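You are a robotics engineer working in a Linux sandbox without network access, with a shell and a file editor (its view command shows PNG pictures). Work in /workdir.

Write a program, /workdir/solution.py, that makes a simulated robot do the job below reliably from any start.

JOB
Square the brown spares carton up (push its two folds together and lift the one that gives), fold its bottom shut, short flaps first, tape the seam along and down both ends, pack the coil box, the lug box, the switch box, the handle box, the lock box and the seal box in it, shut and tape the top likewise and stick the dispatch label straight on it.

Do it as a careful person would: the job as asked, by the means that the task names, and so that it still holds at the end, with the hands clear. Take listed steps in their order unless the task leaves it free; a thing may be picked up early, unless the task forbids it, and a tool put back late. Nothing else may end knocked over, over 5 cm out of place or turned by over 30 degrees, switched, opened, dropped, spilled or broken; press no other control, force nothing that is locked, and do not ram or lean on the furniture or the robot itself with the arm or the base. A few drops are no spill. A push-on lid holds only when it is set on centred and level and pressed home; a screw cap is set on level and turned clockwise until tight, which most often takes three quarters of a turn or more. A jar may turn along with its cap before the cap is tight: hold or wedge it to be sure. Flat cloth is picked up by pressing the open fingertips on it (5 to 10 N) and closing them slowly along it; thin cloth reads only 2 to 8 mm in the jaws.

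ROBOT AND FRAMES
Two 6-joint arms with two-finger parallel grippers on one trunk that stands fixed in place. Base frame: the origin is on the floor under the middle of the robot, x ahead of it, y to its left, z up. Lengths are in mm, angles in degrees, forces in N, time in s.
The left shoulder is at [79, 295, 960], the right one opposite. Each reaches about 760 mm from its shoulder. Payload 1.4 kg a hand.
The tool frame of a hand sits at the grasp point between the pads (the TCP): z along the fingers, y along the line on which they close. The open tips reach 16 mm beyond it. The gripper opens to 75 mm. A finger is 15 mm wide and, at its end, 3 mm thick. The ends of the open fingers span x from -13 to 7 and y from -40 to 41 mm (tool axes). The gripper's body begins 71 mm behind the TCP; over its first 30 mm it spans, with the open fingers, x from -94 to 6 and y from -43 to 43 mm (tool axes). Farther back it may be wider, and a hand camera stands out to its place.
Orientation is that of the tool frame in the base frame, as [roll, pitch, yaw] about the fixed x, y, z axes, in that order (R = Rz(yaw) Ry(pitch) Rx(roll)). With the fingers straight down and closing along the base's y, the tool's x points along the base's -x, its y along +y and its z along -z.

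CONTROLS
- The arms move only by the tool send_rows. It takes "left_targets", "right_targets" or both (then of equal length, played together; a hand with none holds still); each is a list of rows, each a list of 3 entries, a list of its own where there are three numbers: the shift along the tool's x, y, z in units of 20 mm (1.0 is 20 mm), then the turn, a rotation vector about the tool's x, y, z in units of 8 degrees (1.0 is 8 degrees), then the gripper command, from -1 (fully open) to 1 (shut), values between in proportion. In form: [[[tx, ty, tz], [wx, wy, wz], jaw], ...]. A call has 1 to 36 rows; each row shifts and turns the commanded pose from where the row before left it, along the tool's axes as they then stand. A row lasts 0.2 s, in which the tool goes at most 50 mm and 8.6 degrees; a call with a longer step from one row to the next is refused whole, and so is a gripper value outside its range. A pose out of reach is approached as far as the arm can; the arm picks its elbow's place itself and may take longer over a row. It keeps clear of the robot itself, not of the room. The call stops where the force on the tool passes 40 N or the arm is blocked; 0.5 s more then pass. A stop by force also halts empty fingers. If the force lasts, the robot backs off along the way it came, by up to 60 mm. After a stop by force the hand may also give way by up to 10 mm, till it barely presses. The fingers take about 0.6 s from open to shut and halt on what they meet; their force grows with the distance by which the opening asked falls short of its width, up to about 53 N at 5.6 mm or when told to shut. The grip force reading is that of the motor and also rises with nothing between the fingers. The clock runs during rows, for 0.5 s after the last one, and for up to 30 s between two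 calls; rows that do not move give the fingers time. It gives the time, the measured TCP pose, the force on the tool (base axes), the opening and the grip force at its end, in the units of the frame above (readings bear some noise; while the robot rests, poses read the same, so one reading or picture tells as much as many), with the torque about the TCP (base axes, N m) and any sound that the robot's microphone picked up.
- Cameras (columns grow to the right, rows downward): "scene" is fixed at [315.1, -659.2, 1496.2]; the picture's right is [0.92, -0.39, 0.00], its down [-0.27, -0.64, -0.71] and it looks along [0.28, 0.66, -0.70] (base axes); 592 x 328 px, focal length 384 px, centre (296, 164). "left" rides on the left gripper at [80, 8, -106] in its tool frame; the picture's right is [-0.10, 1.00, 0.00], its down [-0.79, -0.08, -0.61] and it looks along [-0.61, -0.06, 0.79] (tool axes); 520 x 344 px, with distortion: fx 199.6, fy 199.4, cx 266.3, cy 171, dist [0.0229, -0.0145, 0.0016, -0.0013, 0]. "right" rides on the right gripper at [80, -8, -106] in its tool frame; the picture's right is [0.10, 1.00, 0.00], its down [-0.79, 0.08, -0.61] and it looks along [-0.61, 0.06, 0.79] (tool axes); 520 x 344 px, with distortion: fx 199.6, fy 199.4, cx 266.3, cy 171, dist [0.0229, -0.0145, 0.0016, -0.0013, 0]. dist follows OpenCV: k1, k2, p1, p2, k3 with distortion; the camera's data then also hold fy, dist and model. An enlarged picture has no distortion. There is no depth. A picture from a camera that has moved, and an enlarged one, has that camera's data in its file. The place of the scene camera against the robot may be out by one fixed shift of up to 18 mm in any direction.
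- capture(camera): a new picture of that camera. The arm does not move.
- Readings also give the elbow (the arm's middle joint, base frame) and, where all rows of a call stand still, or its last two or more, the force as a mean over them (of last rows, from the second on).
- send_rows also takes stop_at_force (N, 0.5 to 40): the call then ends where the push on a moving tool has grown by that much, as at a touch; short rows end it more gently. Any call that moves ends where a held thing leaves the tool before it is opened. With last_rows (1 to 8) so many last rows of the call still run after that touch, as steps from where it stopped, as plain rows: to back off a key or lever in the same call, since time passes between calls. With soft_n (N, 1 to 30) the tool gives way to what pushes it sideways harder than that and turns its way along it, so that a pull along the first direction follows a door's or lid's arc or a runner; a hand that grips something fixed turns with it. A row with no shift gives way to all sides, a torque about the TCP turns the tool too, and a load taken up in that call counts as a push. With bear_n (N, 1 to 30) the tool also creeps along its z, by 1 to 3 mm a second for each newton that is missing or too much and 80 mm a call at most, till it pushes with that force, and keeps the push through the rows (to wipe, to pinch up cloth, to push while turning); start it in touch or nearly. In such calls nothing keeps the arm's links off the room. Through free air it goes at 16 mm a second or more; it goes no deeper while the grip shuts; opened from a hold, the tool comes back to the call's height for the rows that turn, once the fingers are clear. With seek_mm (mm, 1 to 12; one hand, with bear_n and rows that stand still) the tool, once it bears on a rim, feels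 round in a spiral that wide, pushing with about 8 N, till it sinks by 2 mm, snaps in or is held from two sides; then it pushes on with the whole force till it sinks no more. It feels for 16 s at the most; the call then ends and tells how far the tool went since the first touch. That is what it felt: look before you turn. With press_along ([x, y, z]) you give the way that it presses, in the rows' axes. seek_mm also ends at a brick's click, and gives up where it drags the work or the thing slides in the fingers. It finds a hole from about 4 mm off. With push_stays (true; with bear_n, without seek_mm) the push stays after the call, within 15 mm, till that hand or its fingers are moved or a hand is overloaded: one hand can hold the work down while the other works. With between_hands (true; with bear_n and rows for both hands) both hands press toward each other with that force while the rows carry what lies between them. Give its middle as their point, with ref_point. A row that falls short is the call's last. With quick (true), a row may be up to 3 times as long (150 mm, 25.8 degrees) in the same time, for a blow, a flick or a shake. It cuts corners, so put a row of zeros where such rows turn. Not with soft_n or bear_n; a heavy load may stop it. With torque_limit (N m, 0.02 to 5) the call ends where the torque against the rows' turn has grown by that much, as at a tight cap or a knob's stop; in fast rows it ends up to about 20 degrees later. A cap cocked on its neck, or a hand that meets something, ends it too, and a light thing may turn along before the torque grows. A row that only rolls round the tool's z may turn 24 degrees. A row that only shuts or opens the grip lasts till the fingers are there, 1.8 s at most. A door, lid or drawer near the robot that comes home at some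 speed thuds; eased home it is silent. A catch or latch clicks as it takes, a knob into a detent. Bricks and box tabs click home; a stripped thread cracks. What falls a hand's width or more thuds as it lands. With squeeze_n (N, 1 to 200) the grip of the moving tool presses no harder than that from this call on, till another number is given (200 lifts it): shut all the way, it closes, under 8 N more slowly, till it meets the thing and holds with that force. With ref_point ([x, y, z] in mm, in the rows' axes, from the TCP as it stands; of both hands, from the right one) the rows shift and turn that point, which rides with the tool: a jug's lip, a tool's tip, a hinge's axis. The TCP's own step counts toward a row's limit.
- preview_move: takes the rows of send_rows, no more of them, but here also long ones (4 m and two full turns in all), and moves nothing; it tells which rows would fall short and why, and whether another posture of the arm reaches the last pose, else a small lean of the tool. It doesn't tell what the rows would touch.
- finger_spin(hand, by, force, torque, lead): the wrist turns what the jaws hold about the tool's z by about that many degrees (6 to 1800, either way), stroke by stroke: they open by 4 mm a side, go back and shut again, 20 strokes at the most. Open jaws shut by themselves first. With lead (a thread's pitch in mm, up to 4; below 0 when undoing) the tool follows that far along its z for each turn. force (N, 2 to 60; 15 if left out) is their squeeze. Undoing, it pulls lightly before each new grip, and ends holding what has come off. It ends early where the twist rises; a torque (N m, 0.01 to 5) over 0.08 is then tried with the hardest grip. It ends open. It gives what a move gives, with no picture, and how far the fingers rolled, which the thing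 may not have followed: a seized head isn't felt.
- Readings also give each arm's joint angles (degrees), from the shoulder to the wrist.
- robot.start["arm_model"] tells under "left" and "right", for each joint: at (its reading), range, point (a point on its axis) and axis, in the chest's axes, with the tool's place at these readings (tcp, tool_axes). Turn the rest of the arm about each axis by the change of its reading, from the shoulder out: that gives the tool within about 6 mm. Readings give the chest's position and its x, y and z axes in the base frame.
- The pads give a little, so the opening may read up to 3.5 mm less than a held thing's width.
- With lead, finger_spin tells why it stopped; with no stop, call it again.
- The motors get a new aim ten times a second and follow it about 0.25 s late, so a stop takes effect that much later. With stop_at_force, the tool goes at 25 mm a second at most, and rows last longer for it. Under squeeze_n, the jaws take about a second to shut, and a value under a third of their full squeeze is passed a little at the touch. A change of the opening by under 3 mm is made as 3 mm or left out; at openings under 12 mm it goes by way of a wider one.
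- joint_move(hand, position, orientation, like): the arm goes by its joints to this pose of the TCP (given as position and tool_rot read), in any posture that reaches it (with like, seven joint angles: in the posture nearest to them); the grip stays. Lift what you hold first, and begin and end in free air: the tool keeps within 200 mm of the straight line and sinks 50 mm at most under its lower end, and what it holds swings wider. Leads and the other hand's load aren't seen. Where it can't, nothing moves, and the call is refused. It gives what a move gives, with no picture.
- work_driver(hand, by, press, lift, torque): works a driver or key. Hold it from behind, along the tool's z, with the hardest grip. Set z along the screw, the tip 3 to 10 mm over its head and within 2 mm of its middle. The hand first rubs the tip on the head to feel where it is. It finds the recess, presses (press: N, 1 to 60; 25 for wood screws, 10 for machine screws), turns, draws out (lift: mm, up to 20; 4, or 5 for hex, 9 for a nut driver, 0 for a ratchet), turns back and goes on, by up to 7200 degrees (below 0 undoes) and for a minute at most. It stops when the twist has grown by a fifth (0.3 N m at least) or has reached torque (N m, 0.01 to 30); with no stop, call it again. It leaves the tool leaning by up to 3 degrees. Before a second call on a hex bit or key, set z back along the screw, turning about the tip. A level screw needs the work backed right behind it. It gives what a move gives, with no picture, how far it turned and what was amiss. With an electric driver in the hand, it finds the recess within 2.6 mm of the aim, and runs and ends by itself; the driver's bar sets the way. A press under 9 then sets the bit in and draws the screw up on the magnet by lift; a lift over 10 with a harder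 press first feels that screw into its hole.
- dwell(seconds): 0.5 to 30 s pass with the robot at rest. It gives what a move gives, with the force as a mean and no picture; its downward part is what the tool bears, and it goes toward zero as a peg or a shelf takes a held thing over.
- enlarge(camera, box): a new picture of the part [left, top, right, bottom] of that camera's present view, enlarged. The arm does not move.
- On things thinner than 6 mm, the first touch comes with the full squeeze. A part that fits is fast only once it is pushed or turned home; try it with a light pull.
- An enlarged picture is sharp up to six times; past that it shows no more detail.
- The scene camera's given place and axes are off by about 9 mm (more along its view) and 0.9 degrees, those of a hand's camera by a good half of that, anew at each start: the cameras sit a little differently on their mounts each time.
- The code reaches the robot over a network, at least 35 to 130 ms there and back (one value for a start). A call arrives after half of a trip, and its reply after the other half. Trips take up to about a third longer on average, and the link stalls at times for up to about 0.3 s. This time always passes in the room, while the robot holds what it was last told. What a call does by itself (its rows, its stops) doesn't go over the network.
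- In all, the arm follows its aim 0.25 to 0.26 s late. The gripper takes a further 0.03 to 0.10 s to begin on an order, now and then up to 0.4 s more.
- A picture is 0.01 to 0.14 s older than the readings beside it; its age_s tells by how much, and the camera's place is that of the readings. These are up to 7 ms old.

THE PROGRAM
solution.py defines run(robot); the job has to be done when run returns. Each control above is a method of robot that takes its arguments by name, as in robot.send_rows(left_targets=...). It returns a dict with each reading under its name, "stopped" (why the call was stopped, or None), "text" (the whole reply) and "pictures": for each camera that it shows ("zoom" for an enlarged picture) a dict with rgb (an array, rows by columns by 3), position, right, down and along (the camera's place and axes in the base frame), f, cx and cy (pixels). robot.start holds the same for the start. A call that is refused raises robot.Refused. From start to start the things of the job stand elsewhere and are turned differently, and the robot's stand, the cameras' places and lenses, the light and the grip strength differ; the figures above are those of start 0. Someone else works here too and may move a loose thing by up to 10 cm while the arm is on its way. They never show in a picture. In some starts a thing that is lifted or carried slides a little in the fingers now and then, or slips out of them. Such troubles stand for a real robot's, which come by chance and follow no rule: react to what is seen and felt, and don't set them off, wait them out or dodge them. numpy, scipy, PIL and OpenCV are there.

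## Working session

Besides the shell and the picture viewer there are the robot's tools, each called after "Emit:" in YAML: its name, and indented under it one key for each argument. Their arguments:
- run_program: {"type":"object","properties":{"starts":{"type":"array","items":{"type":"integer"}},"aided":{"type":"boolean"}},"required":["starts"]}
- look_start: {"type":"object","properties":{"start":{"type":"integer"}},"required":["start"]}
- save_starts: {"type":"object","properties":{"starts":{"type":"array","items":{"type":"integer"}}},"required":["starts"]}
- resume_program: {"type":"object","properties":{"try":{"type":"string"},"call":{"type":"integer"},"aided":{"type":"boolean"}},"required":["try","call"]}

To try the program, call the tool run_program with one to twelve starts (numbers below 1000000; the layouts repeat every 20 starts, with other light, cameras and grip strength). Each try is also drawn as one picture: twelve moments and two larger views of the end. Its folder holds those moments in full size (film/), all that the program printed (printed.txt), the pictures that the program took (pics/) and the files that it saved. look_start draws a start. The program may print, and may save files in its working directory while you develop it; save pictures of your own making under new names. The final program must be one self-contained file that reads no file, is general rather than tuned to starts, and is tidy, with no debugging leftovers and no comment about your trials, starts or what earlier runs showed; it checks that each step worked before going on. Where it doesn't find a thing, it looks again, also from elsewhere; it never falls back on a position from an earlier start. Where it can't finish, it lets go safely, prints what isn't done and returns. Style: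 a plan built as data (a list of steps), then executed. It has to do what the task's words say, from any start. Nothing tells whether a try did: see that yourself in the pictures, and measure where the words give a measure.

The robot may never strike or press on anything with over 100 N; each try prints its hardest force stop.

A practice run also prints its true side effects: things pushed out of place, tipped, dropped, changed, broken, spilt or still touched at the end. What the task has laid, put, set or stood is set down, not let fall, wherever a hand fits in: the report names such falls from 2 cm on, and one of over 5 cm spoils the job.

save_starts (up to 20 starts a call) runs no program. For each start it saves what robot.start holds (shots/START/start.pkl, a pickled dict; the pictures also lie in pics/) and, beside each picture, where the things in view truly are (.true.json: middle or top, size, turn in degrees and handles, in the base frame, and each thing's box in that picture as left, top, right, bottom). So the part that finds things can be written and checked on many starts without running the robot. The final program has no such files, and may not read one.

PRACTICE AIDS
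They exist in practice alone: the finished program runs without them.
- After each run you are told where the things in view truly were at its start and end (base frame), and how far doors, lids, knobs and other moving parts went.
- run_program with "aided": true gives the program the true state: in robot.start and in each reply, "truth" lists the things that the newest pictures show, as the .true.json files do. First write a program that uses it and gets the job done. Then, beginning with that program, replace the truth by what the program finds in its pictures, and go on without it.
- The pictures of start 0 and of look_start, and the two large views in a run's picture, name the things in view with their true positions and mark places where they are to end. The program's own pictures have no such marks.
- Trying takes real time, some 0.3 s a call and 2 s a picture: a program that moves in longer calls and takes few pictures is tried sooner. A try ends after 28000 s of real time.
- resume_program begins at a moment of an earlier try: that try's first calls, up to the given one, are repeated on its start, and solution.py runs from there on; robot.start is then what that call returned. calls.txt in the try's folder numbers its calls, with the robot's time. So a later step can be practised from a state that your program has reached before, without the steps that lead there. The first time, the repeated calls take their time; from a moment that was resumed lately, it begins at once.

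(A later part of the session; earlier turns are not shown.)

```bash
cd /workdir/dev; N=14 ./sm 075; ls ../runs/075_start39 ../runs/075_start36; cat tail.py go.py
```

```text
# 075_start32
   NOT OK
== 21 pack the switch box AGAIN 4 #602
   NO WAY r  cost0.00 margin(-6,-6) q3 handle=24 table=27 own(405,394) sep=87
   EXC act Trouble('there is no way to take the switch box') #613 ['pack', 'pick_box', 'needed']
   boxes off [('switch', '(-318,-454,0)')]
   seen (440,-143,-90) corner 88  (0,0,0,0) | true lw=87 c(514,-140,792) -89 90
   NOT OK
== 21 pack the switch box AGAIN 5 #624
   NO WAY r  cost0.64 margin(-6,-6) q3 seal=-10 table=22 own(444,431) sep=170
   EXC act Trouble('there is no way to take the switch box') #635 ['pack', 'pick_box', 'needed']
   boxes off [('switch', '(-327,-457,0)')]
   seen (440,-143,-90) corner 88  (0,0,0,0) | true lw=87 c(514,-140,792) -89 90
   NOT OK
FAILED
# 075_start34
   NOT OK
== 2 slide the flat carton into reach AGAIN 2 #205
   seen (388,-237,-83) corner 2 lying (0,0,0,0) | true lw=2 c(375,-164,742) -84 0
   NOT OK
== 2 slide the flat carton into reach AGAIN 3 #219
   seen (396,-225,-98) corner 2 lying (0,0,0,0) | true  c(401,-152,742) -98 0
   NOT OK
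== 2 slide the flat carton into reach AGAIN 4 #233
   seen (387,-239,-81) corner 2 lying (0,0,0,0) | true lw=2 c(370,-166,742) -82 0
   NOT OK
== 2 slide the flat carton into reach AGAIN 5 #247
   seen (397,-223,-99) corner 2 lying (0,0,0,0) | true  c(403,-151,742) -99 0
   NOT OK
FAILED
# 075_start36
== 2 slide the flat carton into reach  #104
   seen (412,-235,-84) corner 2 lying (0,0,0,0) | true lw=2 c(406,-156,742) -83 0
   NOT OK
== 2 slide the flat carton into reach AGAIN 1 #116
# 075_start37
== 2 slide the flat carton into reach  #108
  !! 117 219.8 {'right hand out of reach, approached as far as the arm can': "row 33 (row 33: the arm would meet the robot's body; short by 13.0 mm and 1.0 degrees)"}
   EXC act Trouble('right hand out of reach, approached as far as the arm can') #117 ['slide_flat', 'follow', 'move', 'send']
  !! 119 225.1 {'left hand out of reach, approached as far as the arm can': 'row 12 (row 12: joint 4 at its end (1 is at the shoulder); short by 19.0 mm and 2.0 degrees)'}
   EXC done Trouble('left hand out of reach, approached as far as the arm can') #119 ['flat_in_place', 'see_carton', 'rest', 'swing', 'swing', 'send']
== 2 slide the flat carton into reach AGAIN 1 #120
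  !! 122 232.0 {'right hand out of reach, approached as far as the arm can': 'row 6 (row 6: joint 4 at its end (1 is at the shoulder); short by 12.0 mm and 2.0 degrees)'}
   EXC act Trouble('right hand out of reach, approached as far as the arm can') #122 ['slide_flat', 'see_carton', 'rest', 'swing', 'swing', 'send']
   seen (422,-254,-94) corner 2 lying (0,0,0,0) | true lw=2 c(424,-177,742) -93 0
   NOT OK
== 2 slide the flat carton into reach AGAIN 2 #129
# 075_start38
   NOT OK
== 2 slide the flat carton into reach AGAIN 1 #160
== 28 fold the long top flaps  #879
   EXC act Trouble('something holds a hand back') #887 ['fold_long', 'fold', 'track']
   seen (438,-121,-39) corner 89  (6,88,10,108) | true bb=90 bt=6 ft=9 lt=87 lw=89 rt=79 c(486,-55,792) -38 90
   NOT OK
== 28 fold the long top flaps AGAIN 1 #893
== 30 tape the right half of the top  #946
   EXC act Trouble('something holds a hand back') #956 ['tape', 'track']
   seen (438,-121,-38) corner 90  (55,90,55,90) | true bt=53 ft=53 lt=87 lw=89 rt=89 c(486,-55,792) -38 90
   NOT OK
== 30 tape the right half of the top AGAIN 1 #961
== 38 rub it down  #1139
FINISHED real 4072 s
# 075_start39
== 2 slide the flat carton into reach AGAIN 1 #115
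== 9 fold the long bottom flaps  #239
   seen (396,-180,-30) corner 92  (48,75,7,99) | true bb=3 fb=48 ft=6 lb=92 lw=87 rb=88 c(363,-249,866) -29 90
   NOT OK
== 9 fold the long bottom flaps AGAIN 1 #274
   seen (422,-142,-33) corner 92  (49,75,6,99) | true bb=3 fb=48 ft=6 lb=92 lw=87 rb=88 c(387,-205,866) -33 90
   NOT OK
== 9 fold the long bottom flaps AGAIN 2 #293
   seen (422,-142,-34) corner 92  (49,75,7,99) | true bb=3 fb=48 ft=6 lb=92 lw=87 rb=88 c(386,-206,866) -33 90
   NOT OK
== 9 fold the long bottom flaps AGAIN 3 #312
   seen (420,-142,-33) corner 92  (46,75,7,99) | true bb=3 fb=46 ft=6 lb=92 lw=87 rb=88 c(385,-208,866) -32 90
   NOT OK
FAILED
# 075_start40
== 28 fold the long top flaps  #730
   seen (461,-102,-41) corner 88  (2,105,55,89) | true bb=90 ft=51 lt=88 lw=87 rt=87 c(515,-36,792) -40 90
   NOT OK
== 28 fold the long top flaps AGAIN 1 #769
   seen (423,-143,-36) corner 88  (2,105,44,89) | true bt=1 ft=42 lt=88 lw=87 rt=83 c(473,-72,793) -35 90
   NOT OK
== 28 fold the long top flaps AGAIN 2 #786
   EXC act Trouble('something holds a hand back') #798 ['fold_long', 'fold', 'track']
   seen (436,-120,-40) corner 88  (2,105,50,89) | true bt=1 ft=49 lt=88 lw=87 rt=84 c(489,-52,792) -39 90
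   NOT OK
== 28 fold the long top flaps AGAIN 3 #822
   seen (420,-148,-34) corner 88  (3,105,43,89) | true bt=1 ft=42 lt=88 lw=87 rt=83 c(469,-76,792) -34 90
   NOT OK
FAILED
# 075_start41
== 13 tape the right end of the bottom  #320
  !! 345 666.2 {'stopped': 'stopped in row 12 (right hand): the held thing left the tool; the commanded pose is now the measured one'}
   EXC done Trouble('stopped in row 12 (right hand): the held thing left the tool; the commanded pose is now the measured one') #345 ['taped', 'tape_shows', 'rest', 'swing', 'swing', 'send']
== 13 tape the right end of the bottom AGAIN 1 #345
  !! 386 731.4 {'stopped': 'stopped in row 6 (right hand): the held thing left the tool; the commanded pose is now the measured one'}
   EXC act Trouble('stopped in row 6 (right hand): the held thing left the tool; the commanded pose is now the measured one') #386 ['tape', 'fetch_gun', 'shift_gun', 'pick_gun', 'move', 'sen
# 075_start45
   seen (391,-65,-90) corner 90  (0,63,0,109) | true ft=-1 lt=86 lw=89 rt=90 c(466,-62,792) -90 90
   NOT OK
== 26 fold the short top flaps AGAIN 2 #856
   seen (391,-65,-90) corner 90  (0,63,0,98) | true ft=-1 lt=86 lw=89 rt=90 c(466,-62,792) -90 90
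   NOT OK
== 26 fold the short top flaps AGAIN 3 #875
== 29 fetch the tape gun again  #933
  !! 949 1739.4 {'stopped': 'stopped in row 6 (right hand): the held thing left the tool; the commanded pose is now the measured one'}
   EXC act Trouble('stopped in row 6 (right hand): the held thing left the tool; the commanded pose is now the measured one') #949 ['fetch_gun', 'pick_gun', 'move', 'send']
   seen (424,-148,-34) corner 90  (53,80,54,128) | true ft=53 lt=87 lw=89 c(468,-82,792) -34 90
   NOT OK
== 29 fetch the tape gun again AGAIN 1 #950
== 38 rub it down  #1171
FINISHED real 4148 s
# 075_start47
   NOT OK
== 13 tape the right end of the bottom AGAIN 1 #297
   EXC act Trouble('the tape gun has been moved') #307 ['tape', 'fetch_gun', 'shift_gun', 'pick_gun']
   seen (421,-144,-32) corner 90  (90,90,90,90) | true bb=90 fb=90 ft=1 lb=93 lw=88 rb=91 c(374,-212,866) -33 90
   NOT OK
== 13 tape the right end of the bottom AGAIN 2 #320
   EXC act Trouble('the tape gun has been moved') #333 ['tape', 'fetch_gun', 'shift_gun', 'pick_gun']
   seen (421,-144,-33) corner 90  (90,90,90,90) | true bb=90 fb=90 ft=1 lb=93 lw=88 rb=91 c(374,-212,866) -33 90
   NOT OK
== 13 tape the right end of the bottom AGAIN 3 #345
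   EXC act Trouble('the tape gun has been moved') #357 ['tape', 'fetch_gun', 'shift_gun', 'pick_gun']
   seen (421,-144,-32) corner 90  (90,90,90,90) | true bb=90 fb=90 ft=1 lb=93 lw=88 rb=91 c(374,-212,866) -33 90
   NOT OK
FAILED
# 075_start48
== 1 make room  #38
   seen (462,-147,-75) corner 2 lying (0,0,0,0) | true lw=2 c(444,-76,742) -75 0
   NOT OK
== 1 make room AGAIN 1 #43
# 075_start49
== 5 square the carton up AGAIN 1 #183
   seen (340,-153,-86) corner 30 lying (0,0,0,0) | true lw=29 c(339,-90,742) -86 0
   NOT OK
== 5 square the carton up AGAIN 2 #193
   NO WAY r  cost0.15 margin(47,47,47,39,22,16,15,16,23,21) q4 =99 table=100 own(48,23,23,23,23,23,23,23,23,53) sep=5
   EXC act Trouble('there is no way to reach the top of the carton') #198 ['overbend', 'needed']
   boxes off [('handle', '(-30,18,0)')]
   seen (341,-153,-86) corner 30 lying (0,0,0,0) | true lw=29 c(339,-90,742) -86 0
   NOT OK
== 5 square the carton up AGAIN 3 #203
   boxes off [('handle', '(-29,17,0)')]
   seen (342,-98,-84) corner 174 lying (0,0,0,0) | true lw=17 c(337,-33,742) -87 0
   NOT OK
FAILED
../runs/075_start36:
log.txt
printed.txt
solution.py
state104.pkl
state131.pkl
state135.pkl
state150.pkl
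state165.pkl
state184.pkl
state202.pkl
state221.pkl
state240.pkl
state275.pkl
state301.pkl
state330.pkl
state354.pkl
state38.pkl
state381.pkl
state396.pkl
state415.pkl
state434.pkl
state453.pkl
state491.pkl

../runs/075_start39:
calls.txt
film.png
log.pkl
log.txt
printed.txt
solution.py
state101.pkl
state129.pkl
state133.pkl
state148.pkl
state165.pkl
state202.pkl
state220.pkl
state239.pkl
state38.pkl
# ---- dev harness
import sys,types,pickle,base64,zlib,time,traceback
np.set_printoptions(precision=1,suppress=True,linewidth=170)
def I(v): return '('+','.join('%d'%round(x) for x in v)+')'
_m=types.ModuleType('L'); _m.__dict__.update(globals()); sys.modules['L']=_m
Rig.__getstate__=lambda s:{k:v for k,v in s.__dict__.items() if k not in('robot','reply')}
TRUTH={}; FRESH={}; LOG=[]; LOGF=open('log.txt','w',buffering=1); VIEWS=[]
_print=print
def log(*a): _print(*a,file=LOGF)
class Spy:
    def __init__(s,r,n): s.r=r; s.start=r.start; s.Refused=r.Refused; s.n=n; s.t=0; s.see(r.start)
    def see(s,r):
        T={t['name'].replace('brown spares ','').replace('carton ',''):t for t in r.get('truth',[])}; TRUTH.update(T); FRESH.update(T); return T
    def __getattr__(s,k):
        def f(**kw):
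            s.n+=1; r=getattr(s.r,k)(**kw)
            if k in('send_rows','dwell'): FRESH.clear()
            T=s.see(r); s.t=r.get('t',s.t)
            ex={a:v for a,v in r.items() if not a.startswith(('left_','right_','chest')) and a not in('text','t','truth','pictures','arm_model') and 'joints allow' not in a and 'stopped in' not in a and 'so far' not in a and v is not None}
            if ex and ex.get('heard')!='rip' and k in('send_rows','dwell'): log('  !!',s.n,s.t,str(ex)[:200])
            LOG.append((s.n,k,{a:v for a,v in r.items() if a not in('text','pictures','truth')},T)); return r
        return f
def st():
    T=FRESH
    return ' '.join('%s=%d'%(''.join(w[0] for w in k.split()[:2]),t['now']) for k,t in sorted(T.items()) if 'now' in t and k!='back wall' and abs(t['now'])>=1 and not(k=='right wall' and 'left wall' in T))+(' c%s %d %d'%(I(T['carton']['centre']),T['carton']['yaw'],T['carton']['tilt']) if 'carton' in T else '')
def show(rig,tag=''):
    log(tag,'#%d'%rig.robot.n,*['%s%s e%s F%s g%d'%(a.name[0],I(a.pose.p),I(a.pose.p-a.aim.pose.p),I(rig.reply[a.name+'_ft_force']),rig.opening(a)) for a in rig.arms],st())
_take=Cameras.take
def _spy_take(s,*a,**k):
    v=_take(s,*a,**k); v.n=s.rig.robot.n; VIEWS.append(v); return v
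Cameras.take=_spy_take
def checkpoint(job,tag=''):
    job.rig.wait(.5); n=job.rig.robot.n; pickle.dump((job,TRUTH),open(f'state{n}.pkl','wb')); log('CHECKPOINT',n,tag,'t',job.rig.robot.t)
def dump(name,x): pickle.dump(x,open(name+'.pkl','wb'))
def run(robot):
    robot=Spy(robot,RESUME[0] if RESUME else 0)
    if RESUME:
        job,T=pickle.loads(zlib.decompress(base64.b64decode(RESUME[1]))); TRUTH.update({**T,**TRUTH}); job.rig.robot=robot; job.rig.note(robot.start)
    else: job=Job(robot)
    try: experiment(job)
    except Exception as e: log(traceback.format_exc()); _print('EXC',repr(e)[:200])
    dump('log',LOG); dump('views',(VIEWS,TRUTH,job))
def report(job):
    c=job.carton; t=TRUTH['carton']
    if not hasattr(job,'G'):
        tc=vec(*t['centre'])+75*spin(Z,t['yaw'])@X; job.G=c.foot@Carton(tc[0],tc[1],t['yaw']).foot.inverse()
        log('   edge',job.edge,job.left_end,job.right_end,'gauge',I(c.foot.p-tc),*[a.offset for a in job.arms])
    log('   seen',I((c.x,c.y,c.yaw)),'corner %d'%c.corner,'lying'*c.lying,I((c.front,c.right,c.back,c.left)),'| true',st())
    bad=[(n,I(job.G(TRUTH[n+' box']['centre'])-job.things[n].middle.p)) for n in BOXES if n in job.things and n+' box' in TRUTH and norm(job.G(TRUTH[n+' box']['centre'])-job.things[n].middle.p)>11]
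    if bad: log('   boxes off',bad)
    if 'gun' in job.things and 'blue tape gun' in FRESH:
        t=FRESH['blue tape gun']; g=job.things['gun']; e=job.G(t['centre'])-g.middle((-37.5,-9.5,0))
        if norm(e)>7 or abs(g.yaw-t['yaw'])>3: log('   gun off',I(e),g.yaw,t['yaw'])
def _traced(f):
    def g(s,*a,**k):
        try: return f(s,*a,**k)
        finally:
            if VERBOSE: show(s,'    '+f.__name__)
    return g
VERBOSE=0
Rig.move=_traced(Rig.move)
_wait=Rig.wait
def _w(s,t):
    _wait(s,t)
    if t>3: show(s,'    wait')
Rig.wait=_w
_report=report
def report(job):
    _report(job)
    if job.packed and 'inside' in TRUTH:
        t=TRUTH['inside']; F=Pose(vec(*t['top']),spin(Z,job.carton.yaw+wrap(t['yaw']-job.carton.yaw,180)))
        log('   carton err',I((job.carton.foot.p-job.G(F.p))[:2]),'in:',*['%s%s%d%s/%s'%(n[:2],I(F.local(vec(*b['centre']))-BOXES[n][1][2]/2*Z),wrap(b['yaw']-t['yaw']-90,180),' T%d'%b['tilt'] if b['tilt']>3 else '',I(job.packed[n].foot.p[:2])) for n in BOXES if n in job.packed for b in [TRUTH[n+' box']]])
STOP=99
FROM=None
TRIES=9
def print(*a): log('   PRINT',*a)
def _logged(f,tag):
    def g(job,*a):
        t=time.process_time()
        if tag=='act': log('==',job.step,PLAN[job.step].name,'AGAIN %d'%job.attempt if job.attempt else '','#%d'%job.rig.robot.n)
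        try: r=f(job,*a)
        except Exception as e: log('   EXC',tag,repr(e)[:150],'#%d'%job.rig.robot.n,[f.name for f in traceback.extract_tb(e.__traceback__) if len(f.name)>1]); raise
        if tag=='done' and 'carton' in job.things: report(job)
        if tag=='done' and not r: log('   NOT OK')
        return r
    return g
def experiment(job):
    job.step=getattr(job,'step',0) if FROM is None else FROM; t0=time.time()
    while job.step<min(STOP,len(PLAN)):
        s=PLAN[job.step]
        if not perform(job,s._replace(act=_logged(s.act,'act'),done=_logged(s.done,'done'),tries=min(TRIES,s.tries))): _print('FAILED',job.step,s.name); log('FAILED'); return
        job.step+=1; checkpoint(job)
    log('FINISHED real %d s'%(time.time()-t0))
```

```bash
cd /workdir/dev; cat src/25_things.py src/60_carton.py
```

```text
# ------------------------------------------------------------------------------------------------------ things

LENGTH, WIDTH, BOARD, FLAP, SLOT = 220.0, 150.0, 3.5, 76.0, 2.5    # the carton; length and width are inner ones
LONG_HINGE, SHORT_HINGE = 50.5, 47.0                              # from the carton's middle to the flaps' creases
WALLS = ('front', 'right', 'back', 'left')
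BOXES = {'coil': ('yellow', (52, 70, 38)), 'lug': ('green', (46, 66, 34)), 'switch': ('blue', (40, 58, 30)),
         'handle': ('red', (36, 74, 28)), 'lock': ('orange', (42, 50, 26)), 'seal': ('purple', (34, 48, 24))}
LABEL_SIZE = vec(76, 114, 1)
FEEDER_SIZE = vec(120, 118, 75)
ROLL_RADIUS, ROLLER_RADIUS, TAPE_WIDTH = 53.0, 12.0, 48.0
ROLLER = vec(104, -60, 0)    # in the tape gun's frame, whose origin is the middle of the roll


@dataclass(frozen=True)
class Thing:
    """Something that stands on the table."""
    x: float = 0.0
    y: float = 0.0
    yaw: float = 0.0

    @property
    def foot(self):
        return Pose(vec(self.x, self.y, TABLE), spin(Z, self.yaw))

    def blocks(self):
        raise NotImplementedError

    def solids(self):
        """Convex sets of points that together give its silhouette."""
        return [block.corners() for block in self.blocks()]

    def room(self, blocks):
        """How far it is from some blocks."""
        shares = np.stack(grid(*[np.linspace(-1, 1, 7)] * 3), axis=-1)
        points = np.concatenate([own.pose(own.half * shares) for own in self.blocks()])
        return min(block.distance(points).min() for block in blocks)

    def moved_to(self, x, y, yaw):
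        return replace(self, x=x, y=y, yaw=yaw)

    def towards(self, other, share):
        x, y, _ = self.foot.towards(other.foot, share).p
        return self.moved_to(x, y, self.yaw + share * wrap(other.yaw - self.yaw))

    def is_near(self, other, length, angle):
        return bool((self.foot.distance(other.foot) < (length, angle)).all())


@dataclass(frozen=True)
class Cuboid(Thing):
    size: tuple = ()
    raised: float = 0.0

    @property
    def middle(self):
        return self.foot.shifted((self.raised + self.size[2] / 2) * Z)

    def blocks(self):
        return [Block(self.middle, vec(*self.size) / 2)]

    def overlap(self, other):
        """The share of its ground plan that lies in another's."""
        shares = np.linspace(-0.45, 0.45, 10)
        points = other.foot.local(self.foot(np.stack(grid(shares, shares, [0]), axis=-1) * self.size))
        return (abs(points) <= vec(*other.size) / 2).all(axis=1).mean()


@dataclass(frozen=True)
class Card(Thing):
    """The instruction card, by the middle of its lower edge."""

    def blocks(self):
        return [Block.between((0, -210, 0), (6, 210, 328), self.foot @ Pose(R=spin(Y, 36)))]


@dataclass(frozen=True)
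class Gun(Thing):
    """The tape gun: x from the handle towards the roller. It belongs on its side, but may have rolled over in a fall."""
    roll: float = 0.0

    @property
    def middle(self):
        turned = Pose(R=spin(X, self.roll) @ spin(Z, np.interp(self.roll, (-180, -90, 0, 90, 180), (0, -20, 0, 6, 0))))
        points = np.concatenate([*self.outline(turned), turned(ROLLER - ROLLER_RADIUS * Y + np.outer((-29, 29), Z))])
        return self.foot @ turned.shifted(-points[:, 2].min() * Z)

    @property
    def on_edge(self):
        return abs(self.roll) == 90

    def is_near(self, other, length, angle):
        return self.roll == other.roll and super().is_near(other, length, angle)

    @staticmethod
    def parts(frame):
        """The handle, the head and the roll."""
        spans = [((-191, -41, -14), (-63, -13, 14)), ((50, -72, -29), (116, -25, 29)),
                 ((-53, -34, -29), (53, 34, 29)), ((-34, -53, -29), (34, 53, 29))]
        return [Block.between(low, high, frame) for low, high in spans]

    @staticmethod
    def outline(frame):
        turn, z = grid(np.arange(0, 360, 15), (-TAPE_WIDTH / 2, TAPE_WIDTH / 2))
        return [frame(np.column_stack([ROLL_RADIUS * cos(turn), ROLL_RADIUS * sin(turn), z])), Gun.parts(frame)[0].corners()]

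    def blocks(self):
        return self.parts(self.middle)

    def solids(self):
        middle = self.middle
        tape = [(x, y, z) for x, y in ((20, -49), (100, -72), (116, -62), (104, -48)) for z in (-24, 24)]
        return self.outline(middle) + [middle(tape)] * self.on_edge


@dataclass(frozen=True)
class Carton(Thing):
    """The carton, by its middle. Its x runs along the long walls and its z towards the end that is worked on.

    That end faces up, or the robot while the carton lies on its front wall. Its flaps' angles go by their
    walls' names, from 0 (in line with the wall) to 90 (shut); `lower` is the angle of the other end's flaps.
    """
    corner: float = 2.0    # the angle between front and left wall
    lying: bool = True
    lower: float = 0.0
    front: float = 0.0
    right: float = 0.0
    back: float = 0.0
    left: float = 0.0

    @property
    def middle(self):
        if self.lying:
            return self.foot @ Pose((BOARD + WIDTH / 2 * sin(self.corner)) * Z, spin(X, 90))
        return self.foot.shifted((LONG_HINGE + max(FLAP * cos(self.lower), BOARD / 2)) * Z)

    @property
    def lid(self):
        """The middle of the outer face that the shut long flaps make."""
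        return self.middle @ Pose((LONG_HINGE + BOARD / 2) * Z)

    @property
    def hull(self):
        slant = WIDTH / 2 * vec(abs(cos(self.corner)), sin(self.corner), 0)
        return Block(self.middle, slant + (LENGTH / 2 + 2 * BOARD, BOARD, LONG_HINGE + FLAP))

    def bent(self, corner):
        """The lying carton with its walls at another angle and its front wall where it was."""
        x, y, _ = self.foot(WIDTH / 2 * (cos(corner) - cos(self.corner)) * X)
        return replace(self, x=x, y=y, corner=corner)

    def tipped(self):
        """The carton after a quarter turn that takes its top away from the robot."""
        if self.lying:
            return replace(self, lying=False)
        return replace(self, lying=True, lower=self.front, **dict.fromkeys(WALLS, self.lower))

    @property
    def is_rigid(self):
        return 90 in (self.lower, self.front)

    @property
    def centre_of_mass(self):
        blocks = self.blocks(Pose())
        return np.average([block.pose.p for block in blocks], axis=0, weights=[block.half.prod() for block in blocks])

    def wall(self, name):
        """A wall's frame in the carton's (y inward), half its length and half its height."""
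        side = WIDTH * vec(cos(self.corner), sin(self.corner), 0)
        flip = spin(Z, 180 * (name in ('back', 'left')))
        if name in ('front', 'back'):
            return Pose(flip @ -side / 2, flip) @ Pose(-BOARD / 2 * Y), LENGTH / 2, LONG_HINGE
        return Pose(flip @ X * LENGTH / 2, flip @ spin(Z, self.corner)) @ Pose(-BOARD / 2 * Y), WIDTH / 2, SHORT_HINGE

    def flap(self, name, angle):
        """An upper flap's frame: on its crease, y inward and z along the flap."""
        frame, _, hinge = self.wall(name)
        return self.middle @ frame @ Pose(hinge * Z, spin(X, -angle))

    def blocks(self, middle=None):
        middle, blocks = middle or self.middle, []
        for name in WALLS:
            frame, half, hinge = self.wall(name)
            frame = middle @ frame
            blocks.append(Block(frame, vec(half, BOARD / 2, hinge)))
            for height, angle in ((hinge, getattr(self, name)), (-hinge, 180 - self.lower)):
                flap = frame @ Pose(height * Z, spin(X, -angle)) @ Pose(FLAP / 2 * Z)
                blocks.append(Block(flap, vec(half - SLOT, BOARD / 2, FLAP / 2)))
        return blocks


def flat_outline():
    """The outer edges of a flat carton's upper face, anticlockwise, in the frame of its foot."""
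    end, fold = (LENGTH + WIDTH) / 2, (WIDTH - LENGTH) / 2
    short, long = SHORT_HINGE + FLAP, LONG_HINGE + FLAP
    half = [((end, 0), (end, SHORT_HINGE)), ((end - SLOT, LONG_HINGE), (end - SLOT, long)),
            ((end - SLOT, long), (fold + SLOT, long)), ((fold - SLOT, short), (SLOT - end, short)),
            ((SLOT - end, short), (SLOT - end, LONG_HINGE)), ((-end, SHORT_HINGE), (-end, 0))]
    edges = np.concatenate([half, np.array(half)[:, ::-1] * (1, -1)])
    height = 2 * BOARD + (np.minimum(edges[..., :1], fold) + end) * sin(Carton.corner)
    return np.concatenate([edges, height], axis=-1)


# ------------------------------------------------------------------------------------------ erecting the carton

ACROSS = -90.0      # the carton's yaw for most of the work
CREASE_TIME = 12    # seconds for which a crease is held to make it set
# Where the hands reach the carton best at each stage, and how far its middle has to be from the table's edge.
STATIONS = {'opening': (Carton(390, -230, ACROSS), 75),
            'turning': (Carton(400, -145, ACROSS, 90), 95),
            'packing': (Carton(385, -65, ACROSS, 90, False, 90), 85),
            'taping': (Carton(428, -140, -34, 90, False, 90, 90, 90, 90, 90), 85)}


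def see_carton(job, guesses=(), **steps):
    """Look at the carton from rest and fit its place and the named angles: near the guesses, or else farther afield."""
    job.rest()
    afield = list(itertools.product(range(-80, 81, 40), range(-80, 81, 40), (-25, 0, 25)))
    for margin, shifts in ((70, [ZERO]), (220, afield)):
        evidence = Evidence(job.look(job.carton, margin), 'carton', 'table pale dark')
        fits = [evidence.fit([guess.moved_to(guess.x + x, guess.y + y, guess.yaw + turn) for x, y, turn in shifts],
                             rounds=3, x=12, y=12, yaw=4, **steps) for guess in (job.carton, *guesses)]
        carton = evidence.fit(fits, x=12, y=12, yaw=4, **steps)
        if evidence.support(carton) > 0.8 and carton.is_near(job.carton, margin - 20, 180):
            job.things['carton'] = carton
            return carton
    raise Trouble('the carton is not in view')


def see_carried(job, guesses=()):
    """Look at the carton after it has been carried; while it is empty, it may have swung round between the fingertips."""
    onward = job.carton.tipped()
    swung = [onward.tipped().tipped()] + [onward] * onward.lying
    return see_carton(job, [*guesses, *swung * (job.carton.is_rigid and not job.packed)])


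def suitability(job, station, near):
    """How much room there is for a station's work, boxes aside, where a thing stands; far below 0 if there is none."""
    place, trial = STATIONS[station][0].moved_to(near.x, near.y, near.yaw), copy(job)
    fixtures = {'gun': job.gun_place, **{name: job.things[name] for name in ('feeder', 'label', 'card')}}
    trial.things, trial.held_gun, shapes, ways = {**fixtures, 'carton': place}, HeldGun(Pose()), [place], []
    if station == 'opening':
        shapes += [place.bent(90), place.bent(145), slid(job.carton, place, 0.5), slid(job.carton, place, 0.8)]
        ways = [([way for way in opening_ways(trial, 0) if way.arm is arm], ['carton']) for arm in job.arms]
    if station == 'taping':
        ways = [(peeling_ways(trial, fixtures['label']), ['feeder', 'label']), ([rubbing_way(trial, 0)], ['carton'])]
        ways += [(rolling_ways(trial, stretch), ['carton', 'gun']) for stretch in STRETCHES.values()]
    room = min(fixture.room([shape.hull for shape in shapes]) for fixture in fixtures.values())
    return min([1, 0.5 + room / 50 - 9 * (room < 4)] + [2 * trial.merit(*each) for each in ways])


def choose_station(job, station):
    """The place on the table nearest to the best one that is still suitable if it is missed a little."""
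    wanted, inset = STATIONS[station]
    spots = [(max(wanted.x + x, job.edge + inset), wanted.y + y) for x in range(0, -75, -10) for y in range(-70, 50, 10)]
    best, best_worth = None, -np.inf
    for detour, x, y in sorted({(norm(vec(x - wanted.x, y - wanted.y)) / 100, x, y) for x, y in spots}):
        if 1 - detour > best_worth:
            worth = min(suitability(job, station, Thing(x + miss, y - miss, wanted.yaw)) for miss in (-8, 8)) - detour
            if worth > best_worth:
                best, best_worth = wanted.moved_to(x, y, wanted.yaw), worth
    return best


def is_at_station(job, station, length, angle):
    carton, place = job.carton, job.stations[station]
    return carton.is_near(place, 8, 3) or carton.is_near(place, length, angle) and suitability(job, station, carton) > -5


def slid(carton, goal, share):
    """The flat carton on its way to a goal: it comes away from the things behind it before it goes sideways."""
    return replace(carton.towards(goal, share), y=carton.y + share * min(share, 1) * (goal.y - carton.y))


def slide_ways(job, share):
    """Ways to draw the flat carton a share of the way to its station with a fingertip of each hand."""
    feet = [slid(job.carton, job.stations['opening'], each).foot for each in np.linspace(0, share, 5)]
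    for arm, along, near, lean in itertools.product(job.arms, (60, 100, 140), (40, -20, -55, -95), (0, 10, 25, 40, 55)):
        spot = vec(-arm.side * along - 25, near, 2 * BOARD)
        if min(foot(spot)[0] for foot in feet) < job.edge + 15:
            continue
        R = feet[0].R.T @ fingers(bearing(arm, feet[0](spot)), lean)
        drag = (feet[-1](spot) - feet[0](spot)) / (norm(feet[-1](spot) - feet[0](spot)) + 5)
        touch, end = (Aim.against(foot(spot), foot.R @ R, -Z, 7) for foot in (feet[0], feet[-1]))
        stroke = [Aim.against(foot(spot), foot.R @ R, -Z, 7, 5.5 * drag) for foot in feet]
        aims = [touch.relaxed().shifted(50 * Z), touch.relaxed(), touch, *stroke, end, end.relaxed(),
                end.relaxed().shifted(50 * Z)]
        yield Way(arm, aims, cost=lean / 150 - along / 400)


def slide_flat(job):
    """The fingers go a little farther than the carton is to go, since it creeps back under them."""
    carton, goal = see_carton(job), job.stations['opening']
    creep = min(25 / (carton.foot.distance(goal.foot) @ (1, 2) + 1), 0.6)
    pairs = (job.choose_pair(slide_ways(job, share), ['carton']) for share in (1 + creep, 1, 0.6))
    pair = needed(next(filter(None, pairs), None), 'slide the carton')
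    job.begin(*pair)
    job.follow(pair, 1, speed=14)
    job.things['carton'] = slid(carton, goal, 0.9)


def flat_in_place(job):
    see_carton(job)
    return is_at_station(job, 'opening', 25, 6)


def wedge_ways(job, pushes):
    """Ways for the left fingertips to lie on the table against the left fold and meet some pushes there."""
    carton, inward = job.carton, job.carton.foot.R[:, 0]
    crease = carton.foot((-WIDTH / 2 * cos(carton.corner) - LENGTH / 2 - 2, 0, 2))
    for toe in (0, 12, 25):
        R = fingers(carton.yaw + toe, 45, 90)
        aims = [Aim.at(crease - 20 * inward + 35 * Z, R), Aim.at(crease - 15 * inward, R), Aim.at(crease, R, -1 * Z)]
        yield Way(job.left, aims + [Aim.at(crease, R, push * inward - (3 + push / 4) * Z) for push in pushes], cost=toe / 100)


def opening_ways(job, force):
    """Ways to hold the left fold while the right one is pushed towards it and lifted.

    The push only opens the carton if it meets the lower layer on the left and the upper one on the right,
    so the right fingers lean back a little.
    """
    carton, along = job.carton, job.carton.foot.R[:, 0]
    stages = [(2, 10), (9, 12), (9, force), (14, 20), (20, 12), (40, 7), (60, 5), (80, 4), (98, 4)]    # angle, push
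    if carton.corner > 9:
        stages = [(carton.corner, 1)] + [stage for stage in stages if stage[0] > carton.corner + 5]
    yield from wedge_ways(job, [push for _, push in stages])
    pivot = carton.foot((LENGTH / 2 - WIDTH / 2 * cos(carton.corner)) * X)
    tips = [pivot + (WIDTH * cos(angle) + 5 + 6 * sin(angle)) * along + max(0.85 * WIDTH * sin(angle) - 3, 1) * Z
            for angle, _ in stages]
    for lean in (0, 10, 20):
        R = spin(along, lean) @ fingers(carton.yaw + 180, -4, -90)
        part = TIP + 9 * min(lean, 1) * X
        aims = [Aim.at(tips[0] + shift, R, part=part) for shift in (20 * along + 35 * Z, 20 * along, ZERO)]
        aims += [Aim.at(tip, R, -push * along, part) for tip, (_, push) in zip(tips, stages)]
        yield Way(job.right, aims, cost=lean / 100)


def open_up(job):
    if job.attempt and job.carton.corner < 9 and not flat_in_place(job):
        slide_flat(job)
        see_carton(job)
    pair = needed(job.choose_pair(opening_ways(job, min(25 + 3 * job.attempt, 32)), ['carton']), 'reach both folds')
    job.begin(*pair)
    job.follow(pair, 1, speed=9)
    job.rig.wait(CREASE_TIME)
    left, right = (way.aims for way in pair)
    aside = right[-3].relaxed().shifted(60 * job.carton.foot.R[:, 0])
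    job.rig.move({job.right: [right[-2], right[-3].relaxed(), aside], job.left: [left[2], left[2], left[0]]}, 12)
    job.things['carton'] = job.carton.bent(60)


def opened(job):
    return see_carton(job, [job.carton.bent(corner) for corner in (2, 20, 40, 80)], corner=8).corner > 38


def bending_ways(job, angles):
    """Ways to lay the side of the right fingers on the raised fold and lead the walls through some angles."""
    carton, along = job.carton, job.carton.foot.R[:, 0]
    pivot = carton.foot((LENGTH / 2 - WIDTH / 2 * cos(carton.corner) + 2, 0, BOARD + 2))
    folds = [pivot + WIDTH * (cos(angle) * along + sin(angle) * Z) for angle in angles]
    pushes = np.interp(angles, (50, 90, 115, 140), (4, 1.5, 0, -1.5))
    for toe in (0, 15, 30):
        R, side = fingers(carton.yaw + toe, 38, 90), vec(-5, 9, -6)
        aims = [Aim.at(fold, R, -5 * Z - push * along, side) for fold, push in zip(folds, pushes)]
        first, last = aims[0].relaxed(), aims[-1].relaxed()
        yield Way(job.right, [first.shifted(25 * (along + Z)), first, *aims[:-1], last, last.shifted(30 * (along + Z))],
                  cost=toe / 100)


def overbend(job):
    """Lean the walls past upright, so that they spring back square."""
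    carton = job.carton
    wedge = job.choose(wedge_ways(job, [2]), ['carton']) if carton.corner < 75 else None
    if wedge:
        job.begin(wedge)
        job.follow([wedge], 1)
    angles = [*np.linspace(carton.corner, 92, 3), 115, job.wall_bend, 115, 90]
    scenes = [carton.bent(angle).blocks() for angle in angles[:1] * 2 + angles + angles[-1:]]
    way = needed(job.choose(bending_ways(job, angles), ['carton'], scenes), 'reach the top of the carton')
    job.begin(way)
    job.follow([way], 1, 5, speed=9)
    job.things['carton'] = carton.bent(90)
    if wedge:
        job.follow([wedge], 0, 1)
        job.rest(job.left)
    job.follow([way], 5, 7, speed=9)
    job.rig.wait(CREASE_TIME)
    job.follow([way], 7, speed=9)


def square(job):
    short = 90 - see_carton(job, corner=6).corner
    job.wall_bend = min(job.wall_bend + short, 152)
    return abs(short) < 4


# ---------------------------------------------------------------------------------- turning and folding the carton

def carry_ways(job, poses, hold):
    """Ways to squeeze the carton between the edges of two fingertips, either side of `hold`, and take it through poses."""
    lifts = [ZERO] + [job.carton_weight / 2 * Z] * (len(poses) - 2) + [ZERO]
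    squeeze = 11 if job.carton.is_rigid else 5
    for arm, phase, lean, flip in itertools.product(job.arms, range(0, 360, 4), (20, 28, 33, 38, 46, 55), (0, 180)):
        own, spot = spin(X, phase) @ spin(Y, arm.side * lean) @ spin(Z, 90 + flip), hold - arm.side * (LENGTH / 2 + BOARD) * X
        aims = [Aim.against(pose(spot), pose.R @ own, arm.side * pose.R[:, 0], squeeze, lift) for pose, lift in zip(poses, lifts)]
        first, last = aims[0].relaxed(), aims[-1].relaxed()
        before, after = (-arm.side * pose.R[:, 0] for pose in (poses[0], poses[-1]))
        yield Way(arm, [first.shifted(25 * before), first, *aims, last, last.shifted(25 * after)], cost=abs(38 - lean) / 100)


def carry(job, end, settle=0):
    """Carry the carton just above the table till its middle has the pose `end`.

    It does the last `settle` degrees of a tilt by itself as it is set down. For a tilt it is held at its centre
    of mass, and otherwise higher up, so that it hangs level.
    """
    carton = job.carton
    start, turned = carton.middle, end @ Pose(R=spin(X, settle))
    aloft = [start.towards(turned, share) for share in np.linspace(0, 1, 6)]
    lows = [min(block.corners()[:, 2].min() for block in carton.blocks(pose)) for pose in aloft]
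    aloft = [pose.shifted((TABLE + 18 - low) * Z) for pose, low in zip(aloft, lows)]
    scenes = [carton.blocks(pose) for pose in [start] * 3 + aloft + [end] * 3]
    ways = carry_ways(job, [start, *aloft, turned], carton.centre_of_mass if settle else 20 * start.R[2])
    pair = needed(job.choose_pair(ways, ['carton'], scenes), 'take the carton by its ends')
    job.begin(*pair)
    job.follow(pair, 1, 3, speed=10)
    shifts = job.rig.track({way.arm: way.aims[3:-3] for way in pair}, 10, squeezing=True) * (1, 1, 0)
    job.rig.move({way.arm: [way.arm.shifted_in_reach(aim, shift) for aim in way.aims[-3:]]
                  for way, shift in zip(pair, shifts)}, 10)


def tip_over(job):
    """Turn the side that faces the robot up."""
    goal = at_station(job, 'turning').tipped()
    carry(job, goal.middle @ Pose(R=spin(X, 180 * goal.lying)), settle=12)
    job.things['carton'] = goal


def bottom_up(job):
    return not see_carton(job, [job.carton.tipped()]).lying


def top_in_front(job):
    return see_carried(job).lower == 90


def top_up(job):
    return top_in_front(job) and not job.carton.lying


def at_station(job, station):
    place = job.stations[station]
    return job.carton.moved_to(place.x, place.y, place.yaw)


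def lift_over(job, station):
    goal = at_station(job, station)
    carry(job, goal.middle)
    job.things['carton'] = goal


def arrived(job, station):
    see_carried(job, [at_station(job, other) for other in STATIONS])
    return is_at_station(job, station, 20, 7)


def fold_ways(job, flaps, angles, torque):
    """Ways to push two opposite flaps over with a fingertip each.

    The push lags behind the flaps' turn, so that it does not drive the fingertips down to the creases.
    """
    for (arm, name), toe, lean, roll, straighten in itertools.product(
            zip(job.arms, flaps), range(-75, 76, 25), (25, 38, 50, 62), (0, -45, 45, -90, 90), (0, 28)):
        upright = job.carton.flap(name, 0).R
        start, aims = fingers(atan(upright[1, 1], upright[0, 1]) + toe, lean, roll), []
        for angle in angles:
            flap, reach = job.carton.flap(name, angle), np.interp(angle, (30, 90), (63, 55))
            R = spin(upright[:, 0], -straighten * angle / angles[-1]) @ start
            push = job.carton.flap(name, angle - np.interp(angle, (30, 90), (20, 0))).R[:, 1]
            aims.append(Aim.against(flap((0, -BOARD / 2, reach)), R, push, torque * 1000 / reach * (angle > angles[0])))
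        clear = aims[0].shifted(-25 * job.carton.flap(name, angles[0]).R[:, 1])
        yield Way(arm, [clear] + aims, cost=abs(toe) / 300 + abs(lean - 50) / 200)


def fold(job, flaps, angle, torque):
    """Fold two opposite flaps over together and hold them there till their creases have set."""
    angles = np.linspace(min(getattr(job.carton, name) for name in flaps), angle, 6)
    scenes = [replace(job.carton, **dict.fromkeys(flaps, each)).blocks() for each in (angles[0], *angles)]
    pair = needed(job.choose_pair(fold_ways(job, flaps, angles, torque), ['carton'], scenes), 'reach the flaps')
    job.begin(*pair)
    job.rig.track({way.arm: way.aims[1:] + way.aims[-1:] for way in pair}, 7)
    job.rig.wait(CREASE_TIME)
    springs_to = np.flatnonzero(angles > 0.5 * angle)[0]
    back = {way.arm: [aim.relaxed() for aim in way.aims[-2:springs_to:-1]] for way in pair}
    job.rig.move({arm: aims + [aims[-1].shifted(-45 * aims[-1].pose.R[:, 2])] for arm, aims in back.items()}, 9)
    job.update_carton(**dict.fromkeys(flaps, 0.6 * angle))


def fold_short(job):
    fold(job, ('left', 'right'), 146, 0.27)


def short_folded(job):
    led_through = min(job.carton.left, job.carton.right) > 80
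    carton = see_carton(job, left=20, right=20)
    return led_through and min(carton.left, carton.right) > 65


def fold_long(job):
    if job.attempt and max(job.carton.front, job.carton.back) < 25:
        job.update_carton(left=50, right=50)
        fold_short(job)
        see_carton(job)
    fold(job, ('back', 'front'), 90, 0.45)


def long_folded(job):
    guesses = [replace(job.carton, front=front, back=back) for front, back in ((5, 54), (54, 5), (5, 5))]
    carton = see_carton(job, guesses, front=16, back=16)
    return min(carton.front, carton.back) > 42
```

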